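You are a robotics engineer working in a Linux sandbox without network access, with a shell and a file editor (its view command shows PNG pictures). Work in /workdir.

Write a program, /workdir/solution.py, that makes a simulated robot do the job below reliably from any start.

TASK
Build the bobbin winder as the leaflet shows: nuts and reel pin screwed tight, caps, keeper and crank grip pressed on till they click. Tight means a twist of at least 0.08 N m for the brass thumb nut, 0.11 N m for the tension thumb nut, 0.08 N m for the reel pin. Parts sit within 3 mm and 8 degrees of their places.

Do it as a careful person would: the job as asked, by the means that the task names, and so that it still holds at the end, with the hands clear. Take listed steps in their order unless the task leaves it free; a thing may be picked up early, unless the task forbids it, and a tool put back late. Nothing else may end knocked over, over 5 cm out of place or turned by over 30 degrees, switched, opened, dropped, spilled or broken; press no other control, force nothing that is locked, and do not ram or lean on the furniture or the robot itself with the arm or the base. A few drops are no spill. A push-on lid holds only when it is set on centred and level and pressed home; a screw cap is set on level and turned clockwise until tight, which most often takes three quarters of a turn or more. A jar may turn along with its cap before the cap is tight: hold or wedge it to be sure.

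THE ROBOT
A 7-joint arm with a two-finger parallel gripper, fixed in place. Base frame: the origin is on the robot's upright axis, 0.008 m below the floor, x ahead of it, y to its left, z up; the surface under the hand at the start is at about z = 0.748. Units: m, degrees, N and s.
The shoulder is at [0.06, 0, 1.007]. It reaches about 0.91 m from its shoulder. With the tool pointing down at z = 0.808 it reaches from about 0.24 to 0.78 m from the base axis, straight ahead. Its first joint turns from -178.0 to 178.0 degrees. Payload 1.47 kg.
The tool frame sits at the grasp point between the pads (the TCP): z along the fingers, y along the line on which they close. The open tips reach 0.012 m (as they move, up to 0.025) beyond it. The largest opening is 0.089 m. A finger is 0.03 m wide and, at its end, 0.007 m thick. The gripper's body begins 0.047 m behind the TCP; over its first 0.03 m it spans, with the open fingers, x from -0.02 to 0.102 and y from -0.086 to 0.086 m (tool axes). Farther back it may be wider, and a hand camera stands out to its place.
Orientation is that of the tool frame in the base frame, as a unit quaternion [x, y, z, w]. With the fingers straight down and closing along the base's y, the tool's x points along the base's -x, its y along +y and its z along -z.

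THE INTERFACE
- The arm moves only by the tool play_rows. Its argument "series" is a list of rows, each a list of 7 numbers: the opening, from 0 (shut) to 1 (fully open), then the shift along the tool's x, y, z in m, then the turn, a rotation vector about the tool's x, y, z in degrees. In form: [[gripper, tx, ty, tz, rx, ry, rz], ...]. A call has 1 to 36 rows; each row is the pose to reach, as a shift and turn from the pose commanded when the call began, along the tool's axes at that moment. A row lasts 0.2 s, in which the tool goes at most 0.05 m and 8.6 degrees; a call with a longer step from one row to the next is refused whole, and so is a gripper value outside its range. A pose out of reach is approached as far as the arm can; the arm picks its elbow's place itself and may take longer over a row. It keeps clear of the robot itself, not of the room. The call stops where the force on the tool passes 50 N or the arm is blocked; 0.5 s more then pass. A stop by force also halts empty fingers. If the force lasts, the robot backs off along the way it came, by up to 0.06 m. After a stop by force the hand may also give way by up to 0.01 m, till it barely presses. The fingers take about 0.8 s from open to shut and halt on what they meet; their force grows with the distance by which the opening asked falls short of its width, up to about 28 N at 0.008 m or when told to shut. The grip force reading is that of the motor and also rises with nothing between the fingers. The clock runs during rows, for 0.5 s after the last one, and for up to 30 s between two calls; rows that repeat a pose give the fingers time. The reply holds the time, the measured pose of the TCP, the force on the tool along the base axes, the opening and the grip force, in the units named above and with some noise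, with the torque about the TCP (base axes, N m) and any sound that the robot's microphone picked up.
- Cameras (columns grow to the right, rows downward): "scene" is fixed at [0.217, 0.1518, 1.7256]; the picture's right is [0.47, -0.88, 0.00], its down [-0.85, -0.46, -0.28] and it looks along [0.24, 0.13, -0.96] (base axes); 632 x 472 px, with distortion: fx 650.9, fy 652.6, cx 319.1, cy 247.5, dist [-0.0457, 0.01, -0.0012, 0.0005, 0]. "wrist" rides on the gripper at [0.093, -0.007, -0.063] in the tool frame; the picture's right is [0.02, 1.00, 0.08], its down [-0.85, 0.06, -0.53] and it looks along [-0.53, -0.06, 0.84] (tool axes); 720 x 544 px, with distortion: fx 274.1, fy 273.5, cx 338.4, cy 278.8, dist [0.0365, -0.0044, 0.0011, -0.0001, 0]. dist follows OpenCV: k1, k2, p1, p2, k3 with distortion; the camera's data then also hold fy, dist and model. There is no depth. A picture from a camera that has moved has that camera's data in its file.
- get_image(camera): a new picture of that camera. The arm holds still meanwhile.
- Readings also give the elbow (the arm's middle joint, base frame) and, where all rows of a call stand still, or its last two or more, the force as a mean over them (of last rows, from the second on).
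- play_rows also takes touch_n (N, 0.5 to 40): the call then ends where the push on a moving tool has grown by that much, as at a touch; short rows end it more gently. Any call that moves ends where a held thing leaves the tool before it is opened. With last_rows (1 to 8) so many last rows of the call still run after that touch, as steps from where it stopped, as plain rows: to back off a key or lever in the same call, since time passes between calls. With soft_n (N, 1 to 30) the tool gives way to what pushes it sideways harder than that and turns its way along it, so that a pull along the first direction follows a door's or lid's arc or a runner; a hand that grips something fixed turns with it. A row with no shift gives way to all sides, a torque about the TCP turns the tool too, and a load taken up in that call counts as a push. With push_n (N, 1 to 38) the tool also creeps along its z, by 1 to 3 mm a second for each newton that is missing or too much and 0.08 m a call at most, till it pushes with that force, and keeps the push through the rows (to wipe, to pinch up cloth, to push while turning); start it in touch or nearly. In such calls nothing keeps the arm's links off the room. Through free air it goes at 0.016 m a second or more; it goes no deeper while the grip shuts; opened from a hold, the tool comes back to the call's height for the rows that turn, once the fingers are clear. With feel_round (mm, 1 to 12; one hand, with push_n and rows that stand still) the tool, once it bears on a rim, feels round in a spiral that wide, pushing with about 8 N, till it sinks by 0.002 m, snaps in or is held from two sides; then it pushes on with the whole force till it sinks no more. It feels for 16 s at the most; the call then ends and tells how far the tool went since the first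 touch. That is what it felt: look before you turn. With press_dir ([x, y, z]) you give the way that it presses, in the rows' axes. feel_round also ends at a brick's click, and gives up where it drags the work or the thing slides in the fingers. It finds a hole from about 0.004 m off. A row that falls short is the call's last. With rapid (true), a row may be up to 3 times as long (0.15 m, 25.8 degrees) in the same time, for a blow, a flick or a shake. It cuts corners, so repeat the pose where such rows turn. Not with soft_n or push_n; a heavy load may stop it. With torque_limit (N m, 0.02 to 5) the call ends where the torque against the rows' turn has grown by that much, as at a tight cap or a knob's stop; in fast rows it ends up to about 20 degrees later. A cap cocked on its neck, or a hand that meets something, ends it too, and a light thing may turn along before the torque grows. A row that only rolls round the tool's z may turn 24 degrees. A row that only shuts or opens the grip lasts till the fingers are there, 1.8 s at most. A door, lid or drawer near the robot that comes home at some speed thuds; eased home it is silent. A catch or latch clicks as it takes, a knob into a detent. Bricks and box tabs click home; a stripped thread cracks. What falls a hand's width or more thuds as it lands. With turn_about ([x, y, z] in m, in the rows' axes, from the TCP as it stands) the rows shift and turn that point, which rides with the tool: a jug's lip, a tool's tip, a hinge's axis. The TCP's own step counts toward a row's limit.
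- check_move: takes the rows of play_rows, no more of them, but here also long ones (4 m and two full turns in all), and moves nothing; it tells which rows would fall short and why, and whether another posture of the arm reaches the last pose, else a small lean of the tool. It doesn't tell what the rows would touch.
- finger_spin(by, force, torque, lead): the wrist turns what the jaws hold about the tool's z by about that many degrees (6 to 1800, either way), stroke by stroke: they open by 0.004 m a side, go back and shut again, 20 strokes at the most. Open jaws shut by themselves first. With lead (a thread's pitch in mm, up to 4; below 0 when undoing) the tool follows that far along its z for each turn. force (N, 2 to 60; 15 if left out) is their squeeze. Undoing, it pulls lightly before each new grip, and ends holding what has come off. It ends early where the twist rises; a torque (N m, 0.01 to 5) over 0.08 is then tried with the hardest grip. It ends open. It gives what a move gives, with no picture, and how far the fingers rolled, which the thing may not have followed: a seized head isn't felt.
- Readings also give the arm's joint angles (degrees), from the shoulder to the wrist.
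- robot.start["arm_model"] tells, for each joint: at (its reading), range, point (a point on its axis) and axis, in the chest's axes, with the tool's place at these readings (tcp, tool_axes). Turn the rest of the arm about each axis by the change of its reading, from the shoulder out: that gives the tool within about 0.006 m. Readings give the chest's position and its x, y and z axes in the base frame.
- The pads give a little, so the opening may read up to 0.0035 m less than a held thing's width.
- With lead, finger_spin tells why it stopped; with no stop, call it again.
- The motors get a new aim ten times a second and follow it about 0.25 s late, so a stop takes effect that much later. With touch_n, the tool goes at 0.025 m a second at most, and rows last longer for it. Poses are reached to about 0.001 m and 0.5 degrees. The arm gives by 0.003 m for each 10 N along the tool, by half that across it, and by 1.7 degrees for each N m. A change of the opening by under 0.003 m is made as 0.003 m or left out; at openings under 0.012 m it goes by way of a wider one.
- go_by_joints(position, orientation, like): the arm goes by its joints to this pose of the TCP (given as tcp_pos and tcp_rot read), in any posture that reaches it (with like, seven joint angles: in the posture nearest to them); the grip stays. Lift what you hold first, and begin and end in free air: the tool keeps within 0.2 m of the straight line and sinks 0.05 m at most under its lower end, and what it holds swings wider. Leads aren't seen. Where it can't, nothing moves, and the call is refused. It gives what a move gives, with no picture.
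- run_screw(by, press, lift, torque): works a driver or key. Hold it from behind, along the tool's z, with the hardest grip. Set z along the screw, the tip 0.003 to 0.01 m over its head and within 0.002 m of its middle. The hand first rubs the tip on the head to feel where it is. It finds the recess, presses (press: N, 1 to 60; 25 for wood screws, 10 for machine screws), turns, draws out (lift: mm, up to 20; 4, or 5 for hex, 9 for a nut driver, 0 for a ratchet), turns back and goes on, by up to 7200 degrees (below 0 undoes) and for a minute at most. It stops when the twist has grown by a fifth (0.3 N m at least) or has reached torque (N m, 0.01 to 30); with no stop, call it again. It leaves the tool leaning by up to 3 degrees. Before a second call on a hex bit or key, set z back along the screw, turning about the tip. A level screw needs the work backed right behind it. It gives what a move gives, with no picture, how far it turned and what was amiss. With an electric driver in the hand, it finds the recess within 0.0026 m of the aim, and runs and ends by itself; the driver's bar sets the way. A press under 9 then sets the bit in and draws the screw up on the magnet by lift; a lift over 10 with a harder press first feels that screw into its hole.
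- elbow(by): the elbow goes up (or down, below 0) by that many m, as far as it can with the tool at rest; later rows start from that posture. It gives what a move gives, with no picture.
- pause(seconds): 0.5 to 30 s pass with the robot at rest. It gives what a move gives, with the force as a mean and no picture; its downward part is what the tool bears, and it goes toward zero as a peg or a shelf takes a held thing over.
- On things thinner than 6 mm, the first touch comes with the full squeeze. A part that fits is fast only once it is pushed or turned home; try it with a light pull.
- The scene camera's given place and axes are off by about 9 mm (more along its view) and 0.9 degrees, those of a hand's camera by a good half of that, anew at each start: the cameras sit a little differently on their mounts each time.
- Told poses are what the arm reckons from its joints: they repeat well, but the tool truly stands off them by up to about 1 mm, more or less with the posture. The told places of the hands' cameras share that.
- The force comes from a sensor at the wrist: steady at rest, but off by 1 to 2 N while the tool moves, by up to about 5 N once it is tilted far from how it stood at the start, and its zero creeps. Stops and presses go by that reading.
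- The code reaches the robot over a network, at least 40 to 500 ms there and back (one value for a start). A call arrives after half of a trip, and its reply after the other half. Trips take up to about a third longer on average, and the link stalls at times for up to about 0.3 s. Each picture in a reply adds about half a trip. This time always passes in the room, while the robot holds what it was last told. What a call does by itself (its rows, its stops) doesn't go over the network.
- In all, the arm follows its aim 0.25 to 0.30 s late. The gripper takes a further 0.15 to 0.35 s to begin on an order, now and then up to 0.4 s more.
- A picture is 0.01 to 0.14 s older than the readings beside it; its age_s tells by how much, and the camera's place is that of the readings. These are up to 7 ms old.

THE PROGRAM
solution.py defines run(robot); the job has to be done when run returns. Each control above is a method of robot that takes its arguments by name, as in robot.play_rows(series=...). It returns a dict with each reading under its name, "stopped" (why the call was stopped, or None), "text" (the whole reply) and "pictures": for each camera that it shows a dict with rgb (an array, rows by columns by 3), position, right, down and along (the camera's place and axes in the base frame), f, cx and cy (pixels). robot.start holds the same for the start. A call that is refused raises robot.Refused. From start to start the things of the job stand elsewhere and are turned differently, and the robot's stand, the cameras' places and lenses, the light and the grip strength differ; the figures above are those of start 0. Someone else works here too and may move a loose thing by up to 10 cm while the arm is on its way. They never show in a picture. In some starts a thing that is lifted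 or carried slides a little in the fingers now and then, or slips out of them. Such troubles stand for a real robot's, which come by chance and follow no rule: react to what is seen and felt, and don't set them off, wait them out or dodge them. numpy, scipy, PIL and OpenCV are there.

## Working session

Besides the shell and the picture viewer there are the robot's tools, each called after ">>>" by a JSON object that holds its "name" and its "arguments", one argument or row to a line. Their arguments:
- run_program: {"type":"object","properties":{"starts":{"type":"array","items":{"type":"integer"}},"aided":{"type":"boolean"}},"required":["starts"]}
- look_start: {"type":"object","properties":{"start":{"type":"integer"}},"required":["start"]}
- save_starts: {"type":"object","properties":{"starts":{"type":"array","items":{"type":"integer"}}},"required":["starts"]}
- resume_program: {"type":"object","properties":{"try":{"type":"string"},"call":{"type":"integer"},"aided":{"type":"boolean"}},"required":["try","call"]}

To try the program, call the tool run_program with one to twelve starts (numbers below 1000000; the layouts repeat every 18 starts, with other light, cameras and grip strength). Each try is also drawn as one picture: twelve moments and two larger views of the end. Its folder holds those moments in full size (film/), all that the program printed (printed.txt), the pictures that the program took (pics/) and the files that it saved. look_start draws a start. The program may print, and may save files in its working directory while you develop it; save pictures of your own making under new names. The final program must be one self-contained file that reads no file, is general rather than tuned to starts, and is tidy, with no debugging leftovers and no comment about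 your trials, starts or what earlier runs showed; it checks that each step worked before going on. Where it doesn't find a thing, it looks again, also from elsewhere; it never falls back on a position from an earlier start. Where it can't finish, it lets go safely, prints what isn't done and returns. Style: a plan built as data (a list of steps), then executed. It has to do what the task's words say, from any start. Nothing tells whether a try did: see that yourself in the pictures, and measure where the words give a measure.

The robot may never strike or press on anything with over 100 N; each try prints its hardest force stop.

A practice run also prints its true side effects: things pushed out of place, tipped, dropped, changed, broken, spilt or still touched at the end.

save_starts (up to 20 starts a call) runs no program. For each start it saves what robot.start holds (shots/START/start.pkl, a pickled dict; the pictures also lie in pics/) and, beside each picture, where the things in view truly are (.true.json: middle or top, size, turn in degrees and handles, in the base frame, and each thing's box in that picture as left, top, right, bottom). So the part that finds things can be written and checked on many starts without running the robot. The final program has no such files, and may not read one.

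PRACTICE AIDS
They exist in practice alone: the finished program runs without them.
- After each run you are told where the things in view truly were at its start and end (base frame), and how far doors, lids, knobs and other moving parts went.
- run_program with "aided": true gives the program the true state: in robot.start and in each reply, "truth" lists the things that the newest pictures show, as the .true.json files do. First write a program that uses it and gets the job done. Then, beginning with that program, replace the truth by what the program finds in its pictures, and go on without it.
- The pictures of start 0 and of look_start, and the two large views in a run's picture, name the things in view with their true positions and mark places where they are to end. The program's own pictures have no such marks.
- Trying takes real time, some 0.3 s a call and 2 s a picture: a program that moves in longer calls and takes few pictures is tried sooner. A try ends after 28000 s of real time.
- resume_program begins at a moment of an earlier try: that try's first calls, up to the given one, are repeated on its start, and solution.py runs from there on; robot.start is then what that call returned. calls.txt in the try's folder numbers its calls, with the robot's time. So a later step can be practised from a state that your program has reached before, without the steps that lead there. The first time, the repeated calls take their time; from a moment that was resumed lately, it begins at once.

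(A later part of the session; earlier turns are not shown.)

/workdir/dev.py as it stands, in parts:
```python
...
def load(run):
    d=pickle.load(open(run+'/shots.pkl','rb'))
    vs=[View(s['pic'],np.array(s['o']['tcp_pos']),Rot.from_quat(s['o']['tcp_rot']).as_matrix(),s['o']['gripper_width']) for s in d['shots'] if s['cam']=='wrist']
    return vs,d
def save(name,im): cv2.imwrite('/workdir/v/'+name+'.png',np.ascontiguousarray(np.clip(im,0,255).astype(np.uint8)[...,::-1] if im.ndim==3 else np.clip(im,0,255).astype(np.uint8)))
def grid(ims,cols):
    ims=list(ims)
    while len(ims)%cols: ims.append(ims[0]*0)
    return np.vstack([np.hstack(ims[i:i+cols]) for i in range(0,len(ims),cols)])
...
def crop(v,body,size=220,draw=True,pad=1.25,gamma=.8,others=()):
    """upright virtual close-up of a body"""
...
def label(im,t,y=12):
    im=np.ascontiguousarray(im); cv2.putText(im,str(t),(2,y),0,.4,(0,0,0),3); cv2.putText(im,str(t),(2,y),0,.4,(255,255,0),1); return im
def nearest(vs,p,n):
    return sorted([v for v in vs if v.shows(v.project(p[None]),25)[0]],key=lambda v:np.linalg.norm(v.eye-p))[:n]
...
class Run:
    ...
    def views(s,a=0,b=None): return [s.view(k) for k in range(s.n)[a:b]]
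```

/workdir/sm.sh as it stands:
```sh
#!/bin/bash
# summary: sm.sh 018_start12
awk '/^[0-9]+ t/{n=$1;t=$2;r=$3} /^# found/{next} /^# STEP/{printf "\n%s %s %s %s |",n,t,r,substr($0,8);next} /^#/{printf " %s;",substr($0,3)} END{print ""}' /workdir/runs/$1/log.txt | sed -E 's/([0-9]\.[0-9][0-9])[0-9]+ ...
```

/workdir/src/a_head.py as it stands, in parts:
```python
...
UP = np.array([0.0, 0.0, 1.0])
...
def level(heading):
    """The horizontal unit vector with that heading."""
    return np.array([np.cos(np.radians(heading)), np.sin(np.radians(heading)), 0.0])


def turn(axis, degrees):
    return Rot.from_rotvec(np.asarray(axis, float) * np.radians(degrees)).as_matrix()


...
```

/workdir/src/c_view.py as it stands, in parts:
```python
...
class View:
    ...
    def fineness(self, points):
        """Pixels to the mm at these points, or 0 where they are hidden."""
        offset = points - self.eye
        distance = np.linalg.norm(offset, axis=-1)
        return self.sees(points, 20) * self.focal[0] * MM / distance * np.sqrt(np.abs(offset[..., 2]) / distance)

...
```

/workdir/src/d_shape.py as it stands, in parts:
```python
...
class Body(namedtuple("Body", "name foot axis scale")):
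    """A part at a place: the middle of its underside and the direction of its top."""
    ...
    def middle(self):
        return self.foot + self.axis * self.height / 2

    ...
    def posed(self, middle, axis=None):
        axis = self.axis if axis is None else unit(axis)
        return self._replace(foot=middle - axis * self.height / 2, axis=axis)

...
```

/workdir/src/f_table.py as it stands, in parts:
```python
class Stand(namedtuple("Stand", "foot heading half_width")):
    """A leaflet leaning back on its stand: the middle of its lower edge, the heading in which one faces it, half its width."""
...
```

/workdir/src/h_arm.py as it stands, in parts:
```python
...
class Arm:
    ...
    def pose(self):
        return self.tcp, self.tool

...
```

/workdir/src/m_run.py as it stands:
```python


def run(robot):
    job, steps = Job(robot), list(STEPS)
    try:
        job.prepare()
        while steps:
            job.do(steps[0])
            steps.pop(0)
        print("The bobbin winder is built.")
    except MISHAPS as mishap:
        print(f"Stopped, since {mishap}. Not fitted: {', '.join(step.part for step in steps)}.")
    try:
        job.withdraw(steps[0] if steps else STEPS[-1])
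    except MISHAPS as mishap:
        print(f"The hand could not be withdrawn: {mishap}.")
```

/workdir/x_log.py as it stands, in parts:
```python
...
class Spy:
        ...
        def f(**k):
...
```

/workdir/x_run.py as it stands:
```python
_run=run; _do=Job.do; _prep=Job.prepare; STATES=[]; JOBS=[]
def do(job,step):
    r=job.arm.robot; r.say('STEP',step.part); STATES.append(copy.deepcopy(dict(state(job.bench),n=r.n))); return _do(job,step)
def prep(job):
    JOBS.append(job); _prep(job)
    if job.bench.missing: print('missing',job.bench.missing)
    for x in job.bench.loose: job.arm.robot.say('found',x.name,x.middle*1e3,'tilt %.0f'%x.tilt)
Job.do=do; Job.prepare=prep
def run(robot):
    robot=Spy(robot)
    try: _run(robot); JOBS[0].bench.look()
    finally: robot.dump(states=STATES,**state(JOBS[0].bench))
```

>>> {"name": "run_program", "arguments": {
  "starts": [54,56,58,61,62,64,67,70],
  "aided": true
}}

```text
start 54: the program ran to its end; ended at 1003 s after 483 calls; force stops 0; side effects: bw wheel nut on the floor; picture: runs/021_start54/film.png
truly, at the start (base frame, m): winder base middle [0.467, 0.29, 0.774], turned -34.0 degrees; spacer collar middle [0.394, 0.24, 0.752], turned -127.0 degrees; spacer collar middle [0.491, 0.424, 0.752], turned 7.0 degrees; spacer collar middle [0.485, 0.377, 0.752], turned 163.0 degrees; hand wheel middle [0.348, 0.512, 0.767], turned -33.0 degrees; idler wheel middle [0.379, 0.446, 0.761], turned -25.0 degrees; spindle pulley middle [0.325, 0.232, 0.764], turned 177.0 degrees; bobbin middle [0.322, 0.308, 0.754], turned -35.0 degrees; tension disc middle [0.524, 0.107, 0.763], turned 135.0 degrees; tension disc middle [0.572, 0.056, 0.763], turned -34.0 degrees; tension spring middle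 [0.46, 0.144, 0.754], turned 15.0 degrees; felt washer middle [0.661, 0.137, 0.763], turned -36.0 degrees; thread reel middle [0.564, 0.326, 0.772], turned -66.0 degrees; brass thumb nut middle [0.444, 0.605, 0.753], turned -54.0 degrees; crank grip middle [0.614, 0.28, 0.755], turned 136.0 degrees; idler cap middle [0.261, 0.319, 0.76], turned 96.0 degrees
truly, at the end (base frame, m): winder base middle [0.467, 0.29, 0.774], turned -34.0 degrees; bobbin middle [0.322, 0.308, 0.754], turned -35.0 degrees; tension disc middle [0.524, 0.107, 0.763], turned 135.0 degrees; tension disc middle [0.572, 0.056, 0.763], turned -34.0 degrees; tension spring middle [0.46, 0.144, 0.754], turned 15.0 degrees; felt washer middle [0.661, 0.137, 0.763], turned -36.0 degrees; idler cap middle [0.261, 0.319, 0.76], turned 96.0 degrees; bobbin keeper middle [0.347, 0.193, 0.754], turned 95.0 degrees; tension thumb nut middle [0.42, 0.205, 0.753], turned 103.0 degrees; reel cap middle [0.397, 0.116, 0.754], turned -19.0 degrees; winder parts board middle [0.308, 0.434, 0.751], turned -51.0 degrees
brass thumb nut: the arm stopped short (stopped in row 17: the held thing left the tool; the commanded pose is now the measured one)
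brass thumb nut: the brass thumb nut was not found
brass thumb nut: the brass thumb nut was not found
brass thumb nut: the brass thumb nut was not found
brass thumb nut: the brass thumb nut was not found
brass thumb nut: the brass thumb nut was not found
Stopped, since the brass thumb nut could not be fitted. Not fitted: brass thumb nut, idler cap, crank grip, bobbin, bobbin keeper, tension disc, tension disc, tension spring, tension thumb nut, reel pin, felt washer, thread reel, reel cap.

start 56: the program ran to its end; ended at 1286 s after 691 calls; force stops 0; side effects: none; picture: runs/021_start56/film.png
truly, at the start (base frame, m): winder base middle [0.396, -0.285, 0.761], turned -95.0 degrees; spacer collar middle [0.313, -0.179, 0.74], turned 142.0 degrees; spacer collar middle [0.336, -0.145, 0.74], turned 101.0 degrees; spacer collar middle [0.26, -0.004, 0.743], turned -35.0 degrees; hand wheel middle [0.506, -0.029, 0.755], turned 101.0 degrees; idler wheel middle [0.49, -0.22, 0.743], turned -19.0 degrees; spindle pulley middle [0.317, -0.24, 0.751], turned 95.0 degrees; bobbin middle [0.269, -0.3, 0.742], turned 24.0 degrees; tension disc middle [0.288, -0.462, 0.75], turned -112.0 degrees; tension disc middle [0.286, -0.529, 0.75], turned -88.0 degrees; tension spring middle [0.304, -0.367, 0.742], turned 66.0 degrees; felt washer middle [0.399, -0.532, 0.75], turned 69.0 degrees; thread reel middle [0.229, -0.347, 0.759], turned 69.0 degrees; brass thumb nut middle [0.477, -0.38, 0.741], turned -114.0 degrees; crank grip middle [0.237, -0.244, 0.743], turned -87.0 degrees; idler cap middle [0.221, -0.025, 0.742], turned -54.0 degrees
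truly, at the end (base frame, m): winder base middle [0.393, -0.285, 0.761], turned -93.0 degrees; spacer collar middle [0.392, -0.293, 0.753], turned 42.0 degrees; hand wheel middle [0.397, -0.217, 0.77], turned -91.0 degrees; idler wheel middle [0.394, -0.266, 0.764], turned -12.0 degrees; spindle pulley middle [0.392, -0.293, 0.773], turned 93.0 degrees; bobbin middle [0.269, -0.3, 0.742], turned 24.0 degrees; tension disc middle [0.288, -0.462, 0.75], turned -112.0 degrees; tension disc middle [0.286, -0.529, 0.75], turned -88.0 degrees; tension spring middle [0.304, -0.367, 0.742], turned 66.0 degrees; felt washer middle [0.399, -0.532, 0.75], turned 69.0 degrees; thread reel middle [0.229, -0.347, 0.759], turned 69.0 degrees; brass thumb nut middle [0.397, -0.216, 0.783], turned 116.0 degrees; crank grip middle [0.442, -0.089, 0.755], turned 70.0 degrees; idler cap middle [0.394, -0.266, 0.777], turned 13.0 degrees; bobbin keeper middle [0.168, -0.514, 0.742], turned 155.0 degrees; tension thumb nut middle [0.327, -0.556, 0.747], turned 11.0 degrees
missing ['crank grip']
crank grip: the hand can't get at the crank grip
crank grip: the crank grip is no longer where it was
crank grip: the hand can't get at the crank grip
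crank grip: the hand can't get at the crank grip
crank grip: the crank grip was not found
crank grip: the crank grip was not found
Stopped, since the crank grip could not be fitted. Not fitted: crank grip, bobbin, bobbin keeper, tension disc, tension disc, tension spring, tension thumb nut, reel pin, felt washer, thread reel, reel cap.

start 58: the program ran to its end; ended at 2236 s after 881 calls; force stops 1, the hardest at 50 N; side effects: none; picture: runs/021_start58/film.png
truly, at the start (base frame, m): winder base middle [0.448, 0.26, 0.765], turned 53.0 degrees; spacer collar middle [0.258, 0.378, 0.75], turned -43.0 degrees; spacer collar middle [0.44, 0.613, 0.744], turned 143.0 degrees; spacer collar middle [0.219, 0.359, 0.744], turned 90.0 degrees; hand wheel middle [0.47, 0.669, 0.753], turned 141.0 degrees; idler wheel middle [0.526, 0.403, 0.747], turned -170.0 degrees; spindle pulley middle [0.192, 0.435, 0.756], turned 54.0 degrees; bobbin middle [0.375, 0.435, 0.752], turned 138.0 degrees; tension disc middle [0.565, 0.125, 0.754], turned 126.0 degrees; tension disc middle [0.608, 0.075, 0.754], turned 143.0 degrees; tension spring middle [0.329, 0.325, 0.746], turned -46.0 degrees; felt washer middle [0.693, 0.147, 0.755], turned -56.0 degrees; thread reel middle [0.588, 0.361, 0.763], turned 156.0 degrees; brass thumb nut middle [0.487, 0.448, 0.746], turned 105.0 degrees; crank grip middle [0.239, 0.323, 0.747], turned -132.0 degrees; idler cap middle [0.648, 0.3, 0.746], turned -147.0 degrees
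truly, at the end (base frame, m): winder base middle [0.448, 0.259, 0.765], turned 53.0 degrees; spacer collar middle [0.453, 0.266, 0.757], turned 46.0 degrees; hand wheel middle [0.408, 0.206, 0.774], turned 54.0 degrees; idler wheel middle [0.437, 0.245, 0.768], turned 133.0 degrees; spindle pulley middle [0.453, 0.266, 0.777], turned -23.0 degrees; bobbin middle [0.453, 0.266, 0.778], turned -159.0 degrees; tension disc middle [0.49, 0.286, 0.763], turned 159.0 degrees; tension disc middle [0.49, 0.286, 0.766], turned 177.0 degrees; tension spring middle [0.49, 0.286, 0.773], turned -62.0 degrees; thread reel middle [0.486, 0.335, 0.798], turned -155.0 degrees; brass thumb nut middle [0.408, 0.206, 0.787], turned 86.0 degrees; crank grip middle [0.421, 0.224, 0.784], turned -114.0 degrees; idler cap middle [0.437, 0.245, 0.781], turned 147.0 degrees; bobbin keeper middle [0.453, 0.266, 0.791], turned -108.0 degrees; tension thumb nut middle [0.49, 0.286, 0.784], turned 122.0 degrees; reel cap middle [0.486, 0.335, 0.826], turned -24.0 degrees
crank grip: the crank grip is no longer where it was
The bobbin winder is built.

start 61: the program ran to its end; ended at 1439 s after 665 calls; force stops 0; side effects: none; picture: runs/021_start61/film.png
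truly, at the start (base frame, m): winder base middle [0.48, 0.21, 0.773], turned -81.0 degrees; spacer collar middle [0.396, 0.109, 0.751], turned 54.0 degrees; spacer collar middle [0.373, 0.323, 0.751], turned -52.0 degrees; spacer collar middle [0.391, 0.257, 0.751], turned 44.0 degrees; hand wheel middle [0.463, 0.436, 0.767], turned 45.0 degrees; idler wheel middle [0.347, 0.385, 0.76], turned 80.0 degrees; spindle pulley middle [0.273, 0.147, 0.764], turned -79.0 degrees; bobbin middle [0.357, 0.185, 0.753], turned 43.0 degrees; tension disc middle [0.38, 0.033, 0.762], turned 102.0 degrees; tension disc middle [0.381, -0.038, 0.762], turned -71.0 degrees; tension spring middle [0.333, 0.098, 0.753], turned 176.0 degrees; felt washer middle [0.501, -0.035, 0.763], turned 117.0 degrees; thread reel middle [0.672, -0.025, 0.771], turned -70.0 degrees; brass thumb nut middle [0.44, 0.38, 0.759], turned 161.0 degrees; crank grip middle [0.304, 0.233, 0.754], turned 94.0 degrees; idler cap middle [0.307, 0.153, 0.753], turned 100.0 degrees
truly, at the end (base frame, m): winder base middle [0.48, 0.209, 0.773], turned -81.0 degrees; hand wheel middle [0.469, 0.28, 0.783], turned -79.0 degrees; idler wheel middle [0.477, 0.228, 0.777], turned 19.0 degrees; spindle pulley middle [0.481, 0.2, 0.786], turned -10.0 degrees; bobbin middle [0.482, 0.2, 0.788], turned 1.0 degrees; tension disc middle [0.469, 0.157, 0.771], turned 120.0 degrees; tension disc middle [0.469, 0.156, 0.774], turned -41.0 degrees; tension spring middle [0.47, 0.157, 0.782], turned 174.0 degrees; thread reel middle [0.51, 0.122, 0.809], turned -31.0 degrees; brass thumb nut middle [0.469, 0.28, 0.797], turned -131.0 degrees; crank grip middle [0.473, 0.257, 0.794], turned -105.0 degrees; idler cap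 middle [0.477, 0.228, 0.791], turned 83.0 degrees; bobbin keeper middle [0.481, 0.2, 0.801], turned 114.0 degrees; tension thumb nut middle [0.469, 0.156, 0.794], turned -123.0 degrees; reel cap middle [0.51, 0.123, 0.84], turned 102.0 degrees; winder parts board middle [0.445, -0.001, 0.756], turned -89.0 degrees
spacer collar: the arm stopped short (stopped in row 10: the held thing left the tool; the commanded pose is now the measured one)
reel pin: there is no free way for the hand
The bobbin winder is built.

start 62: the program ran to its end; ended at 1728 s after 722 calls; force stops 0; side effects: none; picture: runs/021_start62/film.png
truly, at the start (base frame, m): winder base middle [0.417, -0.174, 0.771], turned 163.0 degrees; spacer collar middle [0.237, -0.091, 0.749], turned -9.0 degrees; spacer collar middle [0.241, -0.13, 0.749], turned 93.0 degrees; spacer collar middle [0.334, 0.045, 0.755], turned 4.0 degrees; hand wheel middle [0.518, 0.05, 0.764], turned 57.0 degrees; idler wheel middle [0.49, -0.278, 0.752], turned 129.0 degrees; spindle pulley middle [0.386, 0.018, 0.767], turned -25.0 degrees; bobbin middle [0.252, -0.461, 0.751], turned 150.0 degrees; tension disc middle [0.359, -0.38, 0.76], turned 89.0 degrees; tension disc middle [0.363, -0.45, 0.76], turned 77.0 degrees; tension spring middle [0.252, -0.32, 0.751], turned 66.0 degrees; felt washer middle [0.482, -0.443, 0.76], turned -104.0 degrees; thread reel middle [0.294, -0.29, 0.769], turned 2.0 degrees; brass thumb nut middle [0.257, -0.181, 0.75], turned 10.0 degrees; crank grip middle [0.362, -0.026, 0.758], turned -58.0 degrees; idler cap middle [0.455, 0.047, 0.757], turned 85.0 degrees
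truly, at the end (base frame, m): winder base middle [0.416, -0.173, 0.771], turned 163.0 degrees; spacer collar middle [0.407, -0.171, 0.763], turned -35.0 degrees; hand wheel middle [0.484, -0.194, 0.781], turned 164.0 degrees; idler wheel middle [0.434, -0.179, 0.774], turned 42.0 degrees; spindle pulley middle [0.407, -0.171, 0.783], turned -51.0 degrees; bobbin middle [0.407, -0.171, 0.785], turned 113.0 degrees; tension disc middle [0.374, -0.142, 0.769], turned 115.0 degrees; tension disc middle [0.374, -0.142, 0.772], turned 115.0 degrees; thread reel middle [0.327, -0.164, 0.806], turned 25.0 degrees; brass thumb nut middle [0.484, -0.194, 0.794], turned -3.0 degrees; crank grip middle [0.462, -0.187, 0.791], turned -126.0 degrees; idler cap middle [0.434, -0.179, 0.788], turned 28.0 degrees; bobbin keeper middle [0.407, -0.171, 0.798], turned -98.0 degrees; tension thumb nut middle [0.374, -0.142, 0.791], turned -65.0 degrees; reel cap middle [0.327, -0.164, 0.836], turned -56.0 degrees; winder parts board middle [0.405, 0.013, 0.748], turned -87.0 degrees
The bobbin winder is built.

start 64: the program ran to its end; ended at 1816 s after 864 calls; force stops 0; side effects: none; picture: runs/021_start64/film.png
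truly, at the start (base frame, m): winder base middle [0.419, -0.142, 0.773], turned -97.0 degrees; spacer collar middle [0.505, -0.051, 0.753], turned 71.0 degrees; spacer collar middle [0.257, 0.126, 0.753], turned -9.0 degrees; spacer collar middle [0.239, -0.229, 0.753], turned 136.0 degrees; hand wheel middle [0.459, 0.118, 0.767], turned -14.0 degrees; idler wheel middle [0.252, -0.086, 0.756], turned 145.0 degrees; spindle pulley middle [0.258, 0.161, 0.764], turned -158.0 degrees; bobbin middle [0.302, -0.294, 0.76], turned -73.0 degrees; tension disc middle [0.356, -0.308, 0.763], turned 88.0 degrees; tension disc middle [0.358, -0.371, 0.763], turned -87.0 degrees; tension spring middle [0.335, -0.216, 0.755], turned 124.0 degrees; felt washer middle [0.467, -0.368, 0.763], turned -77.0 degrees; thread reel middle [0.33, -0.172, 0.771], turned -70.0 degrees; brass thumb nut middle [0.362, -0.09, 0.754], turned 121.0 degrees; crank grip middle [0.463, -0.005, 0.756], turned -14.0 degrees; idler cap middle [0.251, -0.002, 0.755], turned -179.0 degrees
truly, at the end (base frame, m): winder base middle [0.418, -0.141, 0.773], turned -97.0 degrees; spacer collar middle [0.417, -0.149, 0.766], turned 95.0 degrees; hand wheel middle [0.425, -0.076, 0.782], turned -94.0 degrees; idler wheel middle [0.42, -0.123, 0.776], turned -151.0 degrees; spindle pulley middle [0.417, -0.149, 0.785], turned 154.0 degrees; bobbin middle [0.417, -0.149, 0.787], turned -10.0 degrees; tension disc middle [0.396, -0.184, 0.771], turned 129.0 degrees; tension disc middle [0.395, -0.184, 0.774], turned -62.0 degrees; tension spring middle [0.394, -0.185, 0.781], turned 150.0 degrees; thread reel middle [0.424, -0.224, 0.805], turned -67.0 degrees; brass thumb nut middle [0.425, -0.076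, 0.795], turned -164.0 degrees; crank grip middle [0.424, -0.098, 0.792], turned 58.0 degrees; idler cap middle [0.42, -0.123, 0.789], turned 85.0 degrees; bobbin keeper middle [0.417, -0.149, 0.798], turned 148.0 degrees; tension thumb nut middle [0.396, -0.184, 0.792], turned 23.0 degrees; reel cap middle [0.424, -0.224, 0.834], turned -27.0 degrees
crank grip: the crank grip could not be stood up
crank grip: the hand can't get at the crank grip
The bobbin winder is built.

start 67: the program ran to its end; ended at 2645 s after 1153 calls; force stops 3, the hardest at 70 N; side effects: none; picture: runs/021_start67/film.png
truly, at the start (base frame, m): winder base middle [0.504, 0.22, 0.758], turned -3.0 degrees; spacer collar middle [0.721, 0.519, 0.736], turned -40.0 degrees; spacer collar middle [0.611, 0.554, 0.736], turned -149.0 degrees; spacer collar middle [0.495, 0.322, 0.736], turned 103.0 degrees; hand wheel middle [0.491, 0.453, 0.752], turned -70.0 degrees; idler wheel middle [0.625, 0.364, 0.739], turned -59.0 degrees; spindle pulley middle [0.601, 0.435, 0.755], turned -151.0 degrees; bobbin middle [0.462, 0.36, 0.738], turned -7.0 degrees; tension disc middle [0.448, 0.067, 0.747], turned -94.0 degrees; tension disc middle [0.447, -0.003, 0.747], turned -73.0 degrees; tension spring middle [0.648, 0.244, 0.738], turned -13.0 degrees; felt washer middle [0.566, -0.005, 0.747], turned -74.0 degrees; thread reel middle [0.748, -0.019, 0.756], turned 126.0 degrees; brass thumb nut middle [0.569, 0.328, 0.738], turned -43.0 degrees; crank grip middle [0.661, 0.177, 0.739], turned -15.0 degrees; idler cap middle [0.447, 0.525, 0.744], turned 12.0 degrees
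truly, at the end (base frame, m): winder base middle [0.504, 0.22, 0.758], turned -3.0 degrees; spacer collar middle [0.512, 0.22, 0.75], turned -34.0 degrees; hand wheel middle [0.432, 0.225, 0.768], turned -4.0 degrees; idler wheel middle [0.484, 0.221, 0.762], turned -126.0 degrees; spindle pulley middle [0.513, 0.22, 0.771], turned -83.0 degrees; bobbin middle [0.513, 0.22, 0.773], turned 43.0 degrees; tension disc middle [0.552, 0.199, 0.759], turned -44.0 degrees; tension spring middle [0.551, 0.199, 0.767], turned -107.0 degrees; felt washer middle [0.569, -0.005, 0.747], turned -74.0 degrees; thread reel middle [0.748, -0.019, 0.756], turned 126.0 degrees; brass thumb nut middle [0.432, 0.224, 0.781], turned 59.0 degrees; crank grip middle [0.455, 0.223, 0.778], turned -165.0 degrees; idler cap middle [0.484, 0.221, 0.776], turned -2.0 degrees; bobbin keeper middle [0.513, 0.22, 0.786], turned 133.0 degrees; tension thumb nut middle [0.552, 0.199, 0.779], turned -86.0 degrees; reel pin middle [0.641, 0.109, 0.742], turned -9.0 degrees
crank grip: the fingers did not close on the crank grip
crank grip: the fingers met something on their way to the crank grip
crank grip: the crank grip is no longer where it was
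reel pin: the reel pin was not found
reel pin: the reel pin was not found
reel pin: the reel pin was not found
reel pin: the reel pin was not found
reel pin: the reel pin was not found
reel pin: the reel pin was not found
Stopped, since the reel pin could not be fitted. Not fitted: reel pin, felt washer, thread reel, reel cap.

start 70: the program ran to its end; ended at 1779 s after 832 calls; force stops 1, the hardest at 50 N; side effects: none; picture: runs/021_start70/film.png
truly, at the start (base frame, m): winder base middle [0.476, 0.16, 0.766], turned -52.0 degrees; spacer collar middle [0.272, 0.276, 0.751], turned 58.0 degrees; spacer collar middle [0.253, 0.221, 0.745], turned 81.0 degrees; spacer collar middle [0.268, 0.329, 0.751], turned 60.0 degrees; hand wheel middle [0.432, 0.407, 0.76], turned 94.0 degrees; idler wheel middle [0.5, 0.517, 0.748], turned 147.0 degrees; spindle pulley middle [0.366, 0.106, 0.757], turned 0.0 degrees; bobbin middle [0.337, 0.14, 0.747], turned 103.0 degrees; tension disc middle [0.565, 0.027, 0.755], turned 134.0 degrees; tension disc middle [0.609, -0.019, 0.755], turned -36.0 degrees; tension spring middle [0.585, -0.119, 0.747], turned -81.0 degrees; felt washer middle [0.689, 0.055, 0.756], turned 124.0 degrees; thread reel middle [0.616, 0.193, 0.764], turned 157.0 degrees; brass thumb nut middle [0.402, 0.34, 0.753], turned 93.0 degrees; crank grip middle [0.618, 0.264, 0.748], turned -25.0 degrees; idler cap middle [0.605, 0.071, 0.753], turned 7.0 degrees
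truly, at the end (base frame, m): winder base middle [0.475, 0.16, 0.766], turned -52.0 degrees; hand wheel middle [0.435, 0.212, 0.775], turned -51.0 degrees; idler wheel middle [0.464, 0.174, 0.769], turned 89.0 degrees; spindle pulley middle [0.48, 0.154, 0.777], turned 8.0 degrees; bobbin middle [0.48, 0.154, 0.779], turned 131.0 degrees; tension disc middle [0.49, 0.114, 0.764], turned 132.0 degrees; tension disc middle [0.49, 0.114, 0.767], turned -32.0 degrees; tension spring middle [0.49, 0.114, 0.774], turned -68.0 degrees; thread reel middle [0.537, 0.105, 0.798], turned 142.0 degrees; brass thumb nut middle [0.435, 0.212, 0.787], turned -105.0 degrees; crank grip middle [0.449, 0.196, 0.784], turned 125.0 degrees; idler cap middle [0.464, 0.174, 0.782], turned 25.0 degrees; bobbin keeper middle [0.48, 0.154, 0.791], turned 138.0 degrees; tension thumb nut middle [0.49, 0.114, 0.785], turned -67.0 degrees; reel cap middle [0.537, 0.105, 0.826], turned 48.0 degrees; winder parts board middle [0.63, 0.044, 0.75], turned -47.0 degrees
missing ['crank grip']
spacer collar: the fingers met something on their way to the spacer collar
spacer collar: the spacer collar is no longer where it was
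idler wheel: the base is no longer where it was
crank grip: the fingers met something on their way to the crank grip
The bobbin winder is built.
```

```bash
cd /workdir
cat > ev.sh <<'E'
#!/bin/bash
# ev.sh RUN PATTERN BEFORE AFTER [max] : compact log round a match
grep -m${5:-1} -B$3 -A$4 -- "$2" /workdir/runs/$1/log.txt | sed -E "s/play_rows \{'series': //; s/joints allow a turn[^]]*]//; s/, /,/g; s/mean force[^]]*]//; s/\b0\.([0-9])/.\1/g; s/ T \[[^]]*\]//; s/stops so far.*N//; s/ r[0-9]+ / /; s/\(([0-9]+),\[[^]]*\]\)/\1/; s/the commanded pose.*//; s/the force on the tool changed by as much as was asked/TOUCH/; s/'//g; s/ +/ /g; s/([0-9]\.[0-9]{4})[0-9]+/\1/g" | cut -c1-${W:-170}
E
chmod +x ev.sh; ./ev.sh 021_start54 "TROUBLE" 9 1; echo; ./ev.sh 021_start61 TROUBLE 5 0; for s in 58 67 70; do echo $s; ./ev.sh 021_start$s "force on the tool passed\|force on the tool rose\|stopped.*50 N\|blocked" 2 0 3; done
```

```text
165 t364 1} [.4297,.6126,.7982] h-30 p20 F [.0,.1,.0] w .0281 .0 
# take brass thumb nut 0 [] hold [ 2.28 0. 31.36] [-30. 20.]
166 PIC 47
# seen .25 [ .64 -.67]
167 t365 3,touch_n: 5} [.4347,.6114,.7869] h-30 p20 F [.0,.3,-.1] w .0281 .1 
168 t367 3,touch_n: 5} [.4383,.6083,.7777] h-30 p20 F [.1,-.1,.1] w .0281 .0 
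169 t368 2} [.4382,.6083,.7776] h-30 p20 F [.0,.1,.0] w .0172 27.9 
170 t370 3} [.4378,.6079,.8023] h-30 p20 F [.2,.2,-.5] w .0172 27.9 
171 t374 26} [.1774,.3289,.9473] h-29 p8 F [.0,.0,-.2] w .0 22.6 heard: thud,thud stopped in row 17: the held thing left the tool; 
# TROUBLE the arm stopped short (stopped in row 17: the held thing left the tool; 
172 t377 2} [.1774,.3288,.9473] h-29 p8 F [.1,.3,-.3] w .0888 .0 heard: thud,thud,thud,thud

95 t194 3,touch_n: 5} [.3741,.3226,.7842] h-70 p-0 F [.1,.1,-.1] w .0248 .1 
96 t195 3,touch_n: 5} [.3736,.3226,.7741] h-70 p-0 F [.0,.1,-.1] w .0248 .0 
97 t197 2} [.3736,.3227,.7743] h-70 p0 F [.2,-.1,-.1] w .0136 27.7 
98 t198 3} [.3737,.3224,.799] h-70 p0 F [-.1,.1,-.1] w .0136 27.6 
99 t201 10} [.4818,.2016,.8367] h-81 p-1 F [.2,.3,.0] w .0 22.5 stopped in row 10: the held thing left the tool; 
# TROUBLE the arm stopped short (stopped in row 10: the held thing left the tool; 
58
90 t257 15,touch_n: 5} [.4087,.2069,.8139] h-127 p0 F [-.3,-.3,-.2] w .0133 28.1 stopped in row 5: TOUCH; 
# caught 34.1847
91 t262 3,push_n: 8,press_dir: [.0071582720143365435,-.0008720331372592161,.9999739990119623],feel_round: 4} [.4081,.2062,.779] h-127 p-0 F [-.9,-.4,-.5] w .0133 27.9 the
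67
929 t2166 8} [.3596,.4992,.8502] h-165 p-0 F [-.5,-.6,.3] w .0888 .1 
930 PIC 242
931 t2179 32} [.6654,-.1659,.8219] h-90 p1 F [-4.5,-.6,3.2] w .0888 .0 (the readings are from after the stop); 
--
1067 t2448 8} [.3595,.4975,.8491] h-165 p-0 F [-.8,-1.2,-.2] w .0888 .0 
1068 PIC 305
1069 t2460 31} [.6666,-.1642,.8244] h-89 p1 F [-4.7,-.3,2.8] w .0892 .0 (the readings are from after the stop); 
1070 t2466 25} [.6655,-.1186,.8849] h-255 p0 F [-.6,-1.0,-.1] w .0888 .0 
1071 t2468 6} [.6627,-.1179,.8126] h-269 p-1 F [-3.0,-1.1,-2.1] w .0888 .1 (the readings are from after the stop); 
70
573 t1145 11,touch_n: 5} [.4908,.1141,.8118] h-232 p0 F [.2,-.7,.7] w .0224 28.4 stopped in row 5: TOUCH; 
# caught 24.2420
574 t1149 3,push_n: 8,press_dir: [.005343444281794694,.0018558069960724086,.999984001663827],feel_round: 4} [.4897,.1137,.7897] h-232 p0 F [.1,-.6,.8] w .0224 28.1 the to
```

```bash
cd /workdir && sed -i 's#s/ T \\\[#s/press_dir[^]]*]//; s/ T \\[#' ev.sh; for s in 58 70; do echo $s; ./ev.sh 021_start$s "after the stop" 6 2 1; done; python3 - <<'E'
from dev import *
for s in (67,):
    d=pickle.load(open(f'runs/021_start{s}/shots.pkl','rb'))
    for st in (d['states'][0]['stands'],d['stands']):
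        a=Stand(*st[0]); f=lambda x:((x-a.foot)@turn(UP,a.heading)*1e3).round()
        print([(f(t[0]),round(t[1]-a.heading),round(t[2]*1e3)) for t in st],a.heading,f(np.array([.6654,-.1659,.8219])),f(np.array([.6627,-.1179,.8126])))
E
sed -n 41,90p src/f_table.py
```

```text
58
87 t253 16} [.4102,.2073,.8306] h-127 p0 F [-.4,-.1,-.1] w .0133 28.0 
88 PIC 34
# inhand [0 0]
89 t255 3,touch_n: 5} [.4091,.2069,.8222] h-127 p0 F [-.1,-.2,.0] w .0133 27.9 
90 t257 15,touch_n: 5} [.4087,.2069,.8139] h-127 p0 F [-.3,-.3,-.2] w .0133 28.1 stopped in row 5: TOUCH; 
# caught 34.1847
91 t262 3,push_n: 8,,feel_round: 4} [.4081,.2062,.779] h-127 p-0 F [-.9,-.4,-.5] w .0133 27.9 the tool went since the first touch: [-.0006,-.0008,-.0348] (the readings ar
92 t263 1} [.4081,.2062,.779] h-127 p-0 F [-.7,-.2,-.2] w .0133 27.7 
93 t264 1,touch_n: 5} [.4084,.2064,.7789] h-127 p0 F [-.5,-.7,2.0] w .0133 27.7 
70
570 t1142 10} [.4906,.1135,.8255] h-232 p0 F [.6,-.7,-.1] w .0224 28.0 
571 PIC 118
# inhand [0 0]
572 t1143 2,touch_n: 5} [.4903,.1143,.8174] h-232 p0 F [.5,-.5,.0] w .0224 27.9 
573 t1145 11,touch_n: 5} [.4908,.1141,.8118] h-232 p0 F [.2,-.7,.7] w .0224 28.4 stopped in row 5: TOUCH; 
# caught 24.2420
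574 t1149 3,push_n: 8,,feel_round: 4} [.4897,.1137,.7897] h-232 p0 F [.1,-.6,.8] w .0224 28.1 the tool went since the first touch: [-.001,-.0005,-.0219] (the readings are
575 t1150 1} [.4898,.114,.7897] h-232 p0 F [.2,-.4,.4] w .0224 28.0 
576 t1151 2,touch_n: 5} [.4899,.114,.7897] h-232 p0 F [.4,-.4,.4] w .0224 28.3 stopped in row 2: TOUCH; 
[(array([0., 0., 0.]), 0, 211), (array([ -20., -581.,    0.]), 0, 250)] -0.8814302087936738 [ -20. -429.   91.] [ -23. -381.   81.]
[(array([0., 0., 0.]), 0, 211), (array([ -20., -588.,    0.]), 0, 250)] -0.8814302087936738 [ -20. -429.   91.] [ -23. -381.   81.]

def best_run(flags):
    """The ends of the stretch in which true flags outnumber false ones the most."""
    gain = np.cumsum(np.where(flags, 1, -1))
    return np.unravel_index(np.triu(gain[None] - gain[:, None]).argmax(), (len(gain),) * 2)


def find_leaflet(views, base):
    """The leaflet's lower edge: a long straight step from table to paper that all views put at the same place."""
    origin = np.r_[base.top[:2], base.table]
    steps = paper_edges(views, origin, 0.42)
    aheads, along = np.arange(0.05, 0.34, 2 * MM), np.arange(-0.25, 0.25, 5 * MM)
    headings = bearing(origin) + np.arange(-80, 80, 0.5)
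    scores = np.array([np.sqrt(steps(heading, aheads, along)).mean(1) for heading in headings])
    i, j = np.unravel_index(ndimage.gaussian_filter(scores, 1).argmax(), scores.shape)
    along = np.arange(-0.34, 0.34, MM)
    step = steps(headings[i], aheads[j], along)
    first, last = along[list(best_run(step > 0.3 * np.percentile(step, 75)))]
    if not 0.3 < last - first < 0.5:
        return None
    return Stand(origin + aheads[j] * level(headings[i]) + (first + last) / 2 * level(headings[i] + 90),
                 headings[i], (last - first) / 2)


def find_neighbours(views, leaflet):
    """Other leaflets that stand in line with this one."""
    stands = []
    for side in (-1, 1):
        outward = side * level(leaflet.heading + 90)
        middle = leaflet.foot + (leaflet.half_width + 0.24) * outward
        aheads, along = np.arange(-0.03, 0.03, 2 * MM), np.arange(-0.19, 0.19, MM)
        steps = paper_edges(views, middle, 0.2)(leaflet.heading, aheads, side * along)
        j = np.sqrt(steps).mean(1).argmax()
        first, last = along[list(best_run(steps[j] > 25))]
        if last - first > 0.08:
            stands.append(Stand(middle + aheads[j] * level(leaflet.heading) + (first + 0.25) * outward, leaflet.heading, 0.25))
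    return stands


def paper_colour(views, leaflet):
    margin = (leaflet.foot + 4 * MM * (UP + np.tan(Stand.LEAN) * level(leaflet.heading))
              + np.outer(np.linspace(-0.9, 0.9, 60) * leaflet.half_width, level(leaflet.heading + 90)))
    return np.median(np.vstack([colours[shown & (colours.max(1) < 250)]
                                for colours, shown in (view.from_above(margin) for view in views)]), 0)
```

```bash
cd /workdir && ./sm.sh 021_start67 | tail -9 | cut -c1-420; n=$(grep -n "STEP reel pin" runs/021_start67/log.txt | cut -d: -f1); tail -n +$n runs/021_start67/log.txt | grep "PIC\|TROUBLE" | awk '{printf "%s ", $3}' | cut -c1-700; echo; grep "found reel pin\|found pin" runs/021_start67/log.txt; python3 - <<'E'
from dev import *
r=Run(21,67); last=None
for k,s in enumerate(r.d['shots']):
    for t in s['truth'] or []:
        if t['name'] in('reel pin',) and (last is None or np.linalg.norm(np.subtract(t['centre'],last))>.002): last=t['centre']; print(k,s['n'],last,t.get('tilt'))
E
```

```text
256 t640 r889 idler cap | take [0. 0. 27.63] [-170. 0.]; seen .32 [-.92 -.18]; inhand [0 0]; caught 8.02; left 1.28; pressed [.04 .84 .4] [-5.7 -2.2 24.4]; onpost .56 .5;
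283 t688 r956 crank grip | crank -1.32; take [-20.05 0. 21.13] [88. -10.]; seen .25 [.63 1.03]; TROUBLE the fingers did not close on the crank grip; crank -1.10; take [5.78 0. 22.68] [-86. 10.]; seen .20 [-.04 -2.1]; TROUBLE the fingers met something on their way to the crank grip; crank -1.44; take [-26.99 0. 27.07] [71. 0.]; seen .09 [.51 -1.2]; TROUBLE the crank grip is no longer where it was; crank -1.87; take [3
514 t1221 r1407 bobbin | take [0. 0. 26.72] [-240. 0.]; seen .77 [-.19 .93]; inhand [0 0]; left .32; onpost 1.05 -.5;
529 t1246 r1439 bobbin keeper | take [0. 0. 27.61] [-260. 0.]; seen .67 [-.08 .74]; inhand [0 0]; left 1.50; pressed [.66 .63 .03] [-3.7 -2. 22.2]; onpost .66 .5;
553 t1287 r1501 tension disc | take [0. 0. 23.77] [-200. 0.]; seen .62 [2.4 -.07]; inhand [0 0]; caught 15.76; left -.90; onpost 1.02 1.5;
571 t1332 r1637 tension disc | take [0. -0. 23.77] [-210. 0.]; seen .62 [2.06 .1]; inhand [0 0]; caught 26.23; caught 2.24; left 1.75; onpost .94 1.0;
591 t1381 r1816 tension spring | take [0. 0. 27.09] [-90. 0.]; seen .64 [-.08 .04]; inhand [0 0]; left .09; onpost .56 1.5;
606 t1409 r1849 tension thumb nut | take [0. -0. 27.11] [-190. 0.]; seen .57 [2.6 .3]; inhand [0 0]; left 4.98; pull 25 2.7 4.58; tight .21 1; total 2038.88; onpost .81 .0;
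692 t1648 r2439 reel pin | TROUBLE the reel pin was not found; TROUBLE the reel pin was not found; TROUBLE the reel pin was not found; TROUBLE the reel pin was not found; TROUBLE the reel pin was not found; TROUBLE the reel pin was not found;
135 136 137 138 139 140 141 142 143 144 145 146 147 148 149 150 151 152 153 154 155 156 157 158 159 160 161 162 163 164 165 166 167 168 169 170 171 172 the 173 174 175 176 177 178 179 180 181 182 183 184 185 186 187 188 189 190 191 192 193 194 195 196 197 198 199 200 201 202 203 204 205 206 the 207 208 209 210 211 212 213 214 215 216 217 218 219 220 221 222 223 224 225 226 227 228 229 230 231 232 233 234 235 236 237 238 239 240 241 242 243 the 244 245 246 247 248 249 250 251 252 253 254 255 256 257 258 259 260 261 262 263 264 265 266 267 268 269 270 271 272 273 the 274 275 276 277 278 279 280 281 282 283 284 285 286 287 288 289 290 291 292 293 294 295 296 297 298 299 300 301 302 303 304 305 

# found reel pin [632.38  64.39 775.93] tilt 0
```

```bash
cd /workdir && for s in 56 58 61 62 64 67 70; do echo -n "$s: "; grep "found crank" runs/021_start$s/log.txt; ./sm.sh 021_start$s | grep "crank grip |" | sed -E 's/the crank grip//g; s/TROUBLE/T/g; s/inhand.*//' | cut -c1-700; python3 - $s <<'E'
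from dev import *
r=Run(21,sys.argv[1]); last=None; o=[]
for k,s in enumerate(r.d['shots']):
    for t in s['truth'] or []:
        if t['name'] in('crank grip',) and (last is None or np.linalg.norm(np.subtract(t['centre'],last))>.002): last=t['centre']; o.append('%d:%s t%s y%s'%(k,(np.array(last)*1e3).round().astype(int),t.get('tilt'),t.get('yaw')))
print('  ',*o)
E
done
```

```text
56: 350 t639 r869 crank grip | crank 2.14; T the hand can't get at ; crank 1.68; take [-13.5 0. 29.72] [-86. 20.]; seen .06 [.69 -.98]; T  is no longer where it was; crank 2.20; take [-14.46 0. 21.67] [-267. 0.]; seen .32 [-.73 -.16]; take [-13.34 -0. 30.13] [86. 20.]; seen .30 [-.37 .74]; T the hand can't get at ; crank 2.36; T the hand can't get at ; crank 1.44; T  was not found; crank 1.73; T  was not found;
   0:[ 237 -244  743] t90 y-87.0 90:[ 297 -243  743] t90 y170.0 97:[442 -89 755] t0 y70.0
58: # found crank grip [238.85 322.57 746.27] tilt 90
335 t874 r983 crank grip | crank 2.41; take [-13.3 -0. 29.99] [51. 20.]; seen .14 [-1. -.84]; take [-9. 0. 2.43] [-200. 0.]; seen .29 [.11 .09]; take [-13.12 -0. 30.44] [-138. 20.]; seen .11 [1.39 1.02]; take [5. 0. 30.8] [-50. 0.]; seen .08 [-.63 -.02]; T  is no longer where it was; crank 1.42; take [0. 0. 30.8] [-50. 0.]; seen .12 [-.64 -.61]; 
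   0:[239 323 747] t90 y-132.0 69:[281 387 759] t180 y-123.0 76:[381 337 747] t90 y-49.0 83:[420 372 753] t0 y-37.0 131:[421 224 813] t1 y-113.0 132:[420 223 784] t0 y-114.0
61: # found crank grip [304.38 233.62 754.16] tilt 87
281 t588 r729 crank grip | crank .97; take [-14.18 -0. 30.] [-86. 20.]; seen .29 [.12 .14]; take [0. 0. 31.3] [-60. 0.]; seen .27 [.57 -.65]; 
   0:[304 233 754] t90 y94.0 61:[345 270 761] t0 y-79.0 66:[473 259 825] t0 y-100.0 67:[473 259 794] t0 y-105.0 104:[473 257 794] t0 y-105.0
62: # found crank grip [362.04 -26.68 758.  ] tilt 88
294 t691 r879 crank grip | crank 1.40; take [-14.08 0. 29.64] [-235. 20.]; seen .12 [-3.03 -2.66]; take [0. 0. 31.21] [-100. 0.]; seen .39 [-.27 -1.07]; 
   0:[362 -26 758] t90 y-58.0 34:[358 -29 758] t90 y-145.0 56:[423  -3 764] t0 y-22.0 63:[ 463 -188  822] t0 y-119.0 64:[ 462 -192  791] t0 y-126.0 66:[ 463 -187  791] t0 y-126.0
64: # found crank grip [463.3   -5.07 754.89] tilt 87
293 t616 r865 crank grip | crank 3.78; take [-4.58 0. 26.09] [-208. 10.]; seen .30 [.46 .33]; take [-13.02 0. 30.12] [61. 20.]; seen .23 [.07 -.88]; take [-9. 0. 3.08] [-90. 0.]; seen .22 [-.35 -.27]; take [-12.82 0. 30.09] [-258. 20.]; seen .20 [.53 -2.23]; take [-9. 0. 3.08] [-260. 0.]; seen .25 [.48 .23]; T  could not be stood up; crank 2.65; T the hand can't get at ; crank 2.96; take [-12.81 0. 29.61] [-78. 20.]; seen .25 [-.94 2.33]; take [0. 0. 30.71] [-90. 0.]; seen .22 [-.02 -.55]; 
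   0:[463  -5 756] t90 y-14.0 54:[486  64 761] t90 y-30.0 61:[436  83 767] t0 y66.0 70:[499  74 761] t90 y11.0 79:[436  84 767] t0 y87.0 88:[496  85 761] t90 y11.0 107:[436  82 767] t0 y-113.0 114:[424 -99 821] t0 y61.0 115:[424 -98 792] t0 y58.0
67: # found crank grip [653.84 -25.89 740.74] tilt 87
283 t688 r956 crank grip | crank -1.32; take [-20.05 0. 21.13] [88. -10.]; seen .25 [.63 1.03]; T the fingers did not close on ; crank -1.10; take [5.78 0. 22.68] [-86. 10.]; seen .20 [-.04 -2.1]; T the fingers met something on their way to ; crank -1.44; take [-26.99 0. 27.07] [71. 0.]; seen .09 [.51 -1.2]; T  is no longer where it was; crank -1.87; take [3.15 0. 19.94] [-16. 0.]; seen .53 [.82 .16]; take [-14.18 0. 29.47] [60. 20.]; seen .54 [-.06 -.12]; take [0. 0. 31.22] [-110. 0.]; seen .41 [-.6 -1.05]; 
   0:[661 177 739] t90 y-15.0 93:[513  47 745] t90 y-30.0 104:[559  58 752] t0 y-91.0 111:[457 222 809] t0 y-164.0 112:[455 222 778] t0 y-165.0
70: 379 t807 r966 crank grip | crank 2.35; take [1.96 0. 20.65] [-24. 0.]; seen .20 [1.02 -.77]; T the fingers met something on their way to ; crank 1.31; take [-4.62 0. 20.94] [-204. -10.]; seen .48 [.96 -.54]; take [-12.89 0. 30.42] [-20. 20.]; seen .23 [.16 .03]; take [5. 0. 30.71] [-50. 0.]; seen .30 [-0. .13]; 
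   0:[618 264 748] t90 y-25.0 90:[554 223 748] t90 y70.0 97:[478 307 754] t0 y132.0 104:[449 195 812] t0 y130.0 105:[448 196 784] t0 y125.0
```

```bash
cd /workdir && sed -n 140,270p src/g_find.py
```

```text
    def discs(self, radius, height, finish):
        """How much each place looks like the middle of a disc of that radius (mm), height and finish."""
        hsv, edges = self.layer(height)
        y, x = np.indices((2 * int(radius) + 5,) * 2) - int(radius) - 2.0
        r, angle = np.hypot(x, y), np.arctan2(y, x)
        rim, face = ramp(np.abs(r - radius), 1.2, 0), 1.0 * (r < radius - 0.3) * (r > 0.72 * radius)
        roundness = sum(cv2.filter2D(edge, -1, rim * wave(2 * angle) / rim.sum()) for edge, wave in zip(edges, (np.cos, np.sin)))
        return np.maximum(roundness, 0) * cv2.filter2D(likeness(hsv, finish), -1, face / face.sum())

    def peaks(self, radius, heights, finish):
        """The places that look most like such a disc at any of the heights, the best first."""
        best = np.max([self.discs(radius, height, finish) for height in heights], 0)
        spots = np.argwhere((best == cv2.dilate(best, np.ones((11, 11)))) & (best > 0.015))
        places = self.point(spots[np.argsort(-best[tuple(spots.T)])])
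        return places[self.allowed(places)]


class Board(namedtuple("Board", "middle heading half_sizes")):
    def beyond(self, points):
        """How far points lie outside the board, as seen from above."""
        return (np.abs((points - self.middle) @ turn(UP, self.heading))[..., :2] - self.half_sizes).max(-1)


def find_boards(plan):
    """The two boards, told by their grain, which runs across the table's, and then by their edges."""
    colours = plan.blend(BOARD)
    xx, _, yy = np.moveaxis(cv2.blur(slopes_of(cv2.GaussianBlur(colours, (0, 0), 1.2)), (7, 7)), -1, 0)
    grain = ((xx - yy) / (xx + yy + 1e-4) + 1) * likeness(in_hsv(colours / plan.views[0].white), "timber")
    image = np.dstack([np.sqrt(colours + 10), 0.6 * grain])
    fill, boards = cv2.blur(grain, (125, 290), borderType=cv2.BORDER_CONSTANT), []
    for _ in range(2):
        middle, fits = np.array(np.unravel_index(fill.argmax(), fill.shape)), []
        fill[:, max(middle[1] - 200, 0):middle[1] + 200] = -9
        offsets = np.moveaxis(np.mgrid[-190:191, -95:96], 0, -1)
        for yaw in np.arange(-12, 12.1, 0.5):
            index = (middle + offsets @ turn(UP, yaw)[:2, :2].T)[..., ::-1].astype(np.float32)
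            patch = cv2.remap(image, index, None, cv2.INTER_LINEAR)
            sides, score = [], 0.0
            for profile, sizes in ((np.median(patch[:, 45:-45], 1), (260, 325)), (np.median(patch[65:-65], 0), (112, 145))):
                step = np.sqrt(np.linalg.norm(ndimage.gaussian_filter1d(profile, 1.2, axis=0, order=1), axis=1))
                onset = np.clip(15 * ndimage.gaussian_filter1d(profile[:, 3], 8, order=1), -0.4, 0.4)
                pairs = np.tril(np.triu((step * onset)[:, None] - step * onset, sizes[0]), sizes[1])
                sides.append(np.array(np.unravel_index(pairs.argmax(), pairs.shape)) - len(step) // 2)
                score += pairs.max() / sizes[0]
            centre = plan.point(middle + turn(UP, yaw)[:2, :2] @ np.mean(sides, 1))
            fits.append((score, Board(centre, bearing(plan.coarse.axes[:, 0]) + yaw, np.ptp(sides, axis=1) * MM / 2)))
        boards.append(max(fits, key=lambda fit: fit[0])[1])
    return boards


def lattice(*stations):
    return np.array(list(itertools.product(*stations)), float) * MM


def slide(views, body, shifts):
    """The best of these shifts of a body."""
    rates = agreement(views, body, shifts)
    return Sighting(rates.max(), body.posed(body.middle + shifts[rates.argmax()]))


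def settle(views, body, turning=0.0):
    """Fits a roughly placed body to the pictures and rates it."""
    views = best_views(views, body.middle)
    across = np.linalg.svd(body.axis[None])[2][1:]
    body = fit_body(views, body, np.eye(3) * MM, turning * across if turning else ())
    return Sighting(agreement(views, body)[0], body)


def hole_end_first(views, body):
    """Turns a lying cap round unless its foot is the end that shows a dark hole."""
    def darkness(cap):
        total, weights = 0.0, 0.3
        for view in views:
            axes, eye = cap.seen_from(view.eye)
            weight = (ramp(unit(eye)[2], -0.25, -0.7) * view.fineness(cap.foot[None])[0]) ** 2
            circle = np.array([level(angle) for angle in range(0, 360, 30)]) @ axes.T * MM * cap.scale
            hole, rim = (np.median(view.from_above(cap.foot + radius * circle)[0].sum(1)) for radius in (1.2, 4.8))
            total, weights = total + weight * (0.85 - hole / (rim + 1)), weights + weight
        return total / weights

    return max(body, body.flipped(), key=darkness)


def spot_upright(plan, name, scale, count):
    radius, height, finish = OUTLINES[name][0]
    supports = scale * np.array((0, BOARD) + HOLDERS.get(name, ()))
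    tries = []
    for place in plan.peaks(scale * radius, scale * height + np.r_[supports, scale * PLATE[2]], finish)[:count]:
        ground = (plan.ground(place) - place[2]) / MM
        shifts = lattice(np.arange(-4.5, 4.6, 1.5), np.arange(-4.5, 4.6, 1.5), [ground] if ground > 2 * BOARD else supports)
        tries.append(slide(best_views(plan.views, place), Body(name, place, UP, scale), shifts))
    return [settle(plan.views, body) for score, body in tries if score > 0.1]


def spot_fallen(plan, name, scale, places, tilts):
    """Looks at these places for a part that lies or leans."""
    height = OUTLINES[name][1][1]
    corners, sightings = SHAPES[name].corners - [0, height], []
    for place in places:
        views, tries = best_views(plan.views, place, 3), []
        grounds = (plan.ground(place + lattice((-8, 8), (-8, 8), [0])) - place[2]) / MM
        shifts = lattice(np.arange(-9, 9.1, 1.5), np.arange(-3, 3.1, 1.5), np.unique(np.linspace(min(grounds), max(grounds), 3)))
        for tilt, yaw in itertools.product(np.radians(tilts), range(0, 360, 20)):
            if yaw == 0 or np.sin(tilt) > 0.05:
                axis = np.cos(tilt) * UP + np.sin(tilt) * level(yaw)
                rest = (corners @ [np.sin(tilt), -np.cos(tilt)]).max()
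                body = Body(name, place + scale * MM * (rest * UP - height * axis), axis, scale)
                tries.append(slide(views, body, shifts @ turn(UP, yaw).T))
        tries.sort(key=lambda sighting: -sighting.score)
        sightings += [settle(plan.views, body, 0.1 * (body.tilt < 179)) for _, body in tries[:4]]
    return sightings


def share_out(sightings, wanted, least=0.15):
    """Gives each wanted name a place of its own, so that the sum of the scores is the highest."""
    places = []
    for sighting in sorted(sightings, key=lambda s: -s.score * np.sqrt(s.body.radius)):
        body = sighting.body
        place = next((p for p in places if apart(p[0].body.middle, body.middle) < 0.8 * (p[0].body.radius + body.radius)), None)
        if place:
            place.append(sighting)
        elif sighting.score > least:
            places.append([sighting])
    table = [[max((s for s in place if s.body.name == name), key=lambda s: s.score, default=Sighting(0.0, None))
              for place in places] for name in wanted]
    scores = np.array([[s.score for s in row] for row in table]).reshape(len(wanted), len(places))
    return [table[i][j] for i, j in zip(*linear_sum_assignment(scores ** 2, maximize=True)) if scores[i, j] > least]
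```

```bash
cd /workdir && cat > t26.py <<'E'
from dev import *
def truth_at(r,name,k):
    for s in r.d['shots'][k::-1]:
        for t in s['truth'] or []:
            if t['name']==name: return t
def tbody(r,name,k,flip=False):
    t=truth_at(r,name,k); c=np.array(t['centre']); tl=t.get('tilt',0)
    return Body(name,c,UP,r.base.scale).posed(c,UP if tl<20 else -UP if tl>160 else level(t['yaw']))
if __name__=='__main__':
  rows=[]
  for s,a,b,p in((67,0,32,(.654,-.026,.741)),(67,0,32,None),(56,0,36,None),(70,0,36,None),(58,0,32,None),(64,61,68,None),(56,97,104,None)):
    r=Run(21,s); B=tbody(r,'crank grip',a)
    if p: B=B.posed(np.array(p))
    vs=nearest(r.views(a,b),B.middle,6); rows+=[label(crop(v,B,160,draw=False,pad=1.6),'%d %.1f'%(s,v.fineness(B.middle[None])[0])) for v in vs]+[np.zeros((160,160,3),np.uint8)]*(6-len(vs))
  save('a',grid(rows,6))
E
python3 t26.py
```

```text
(no output)
```

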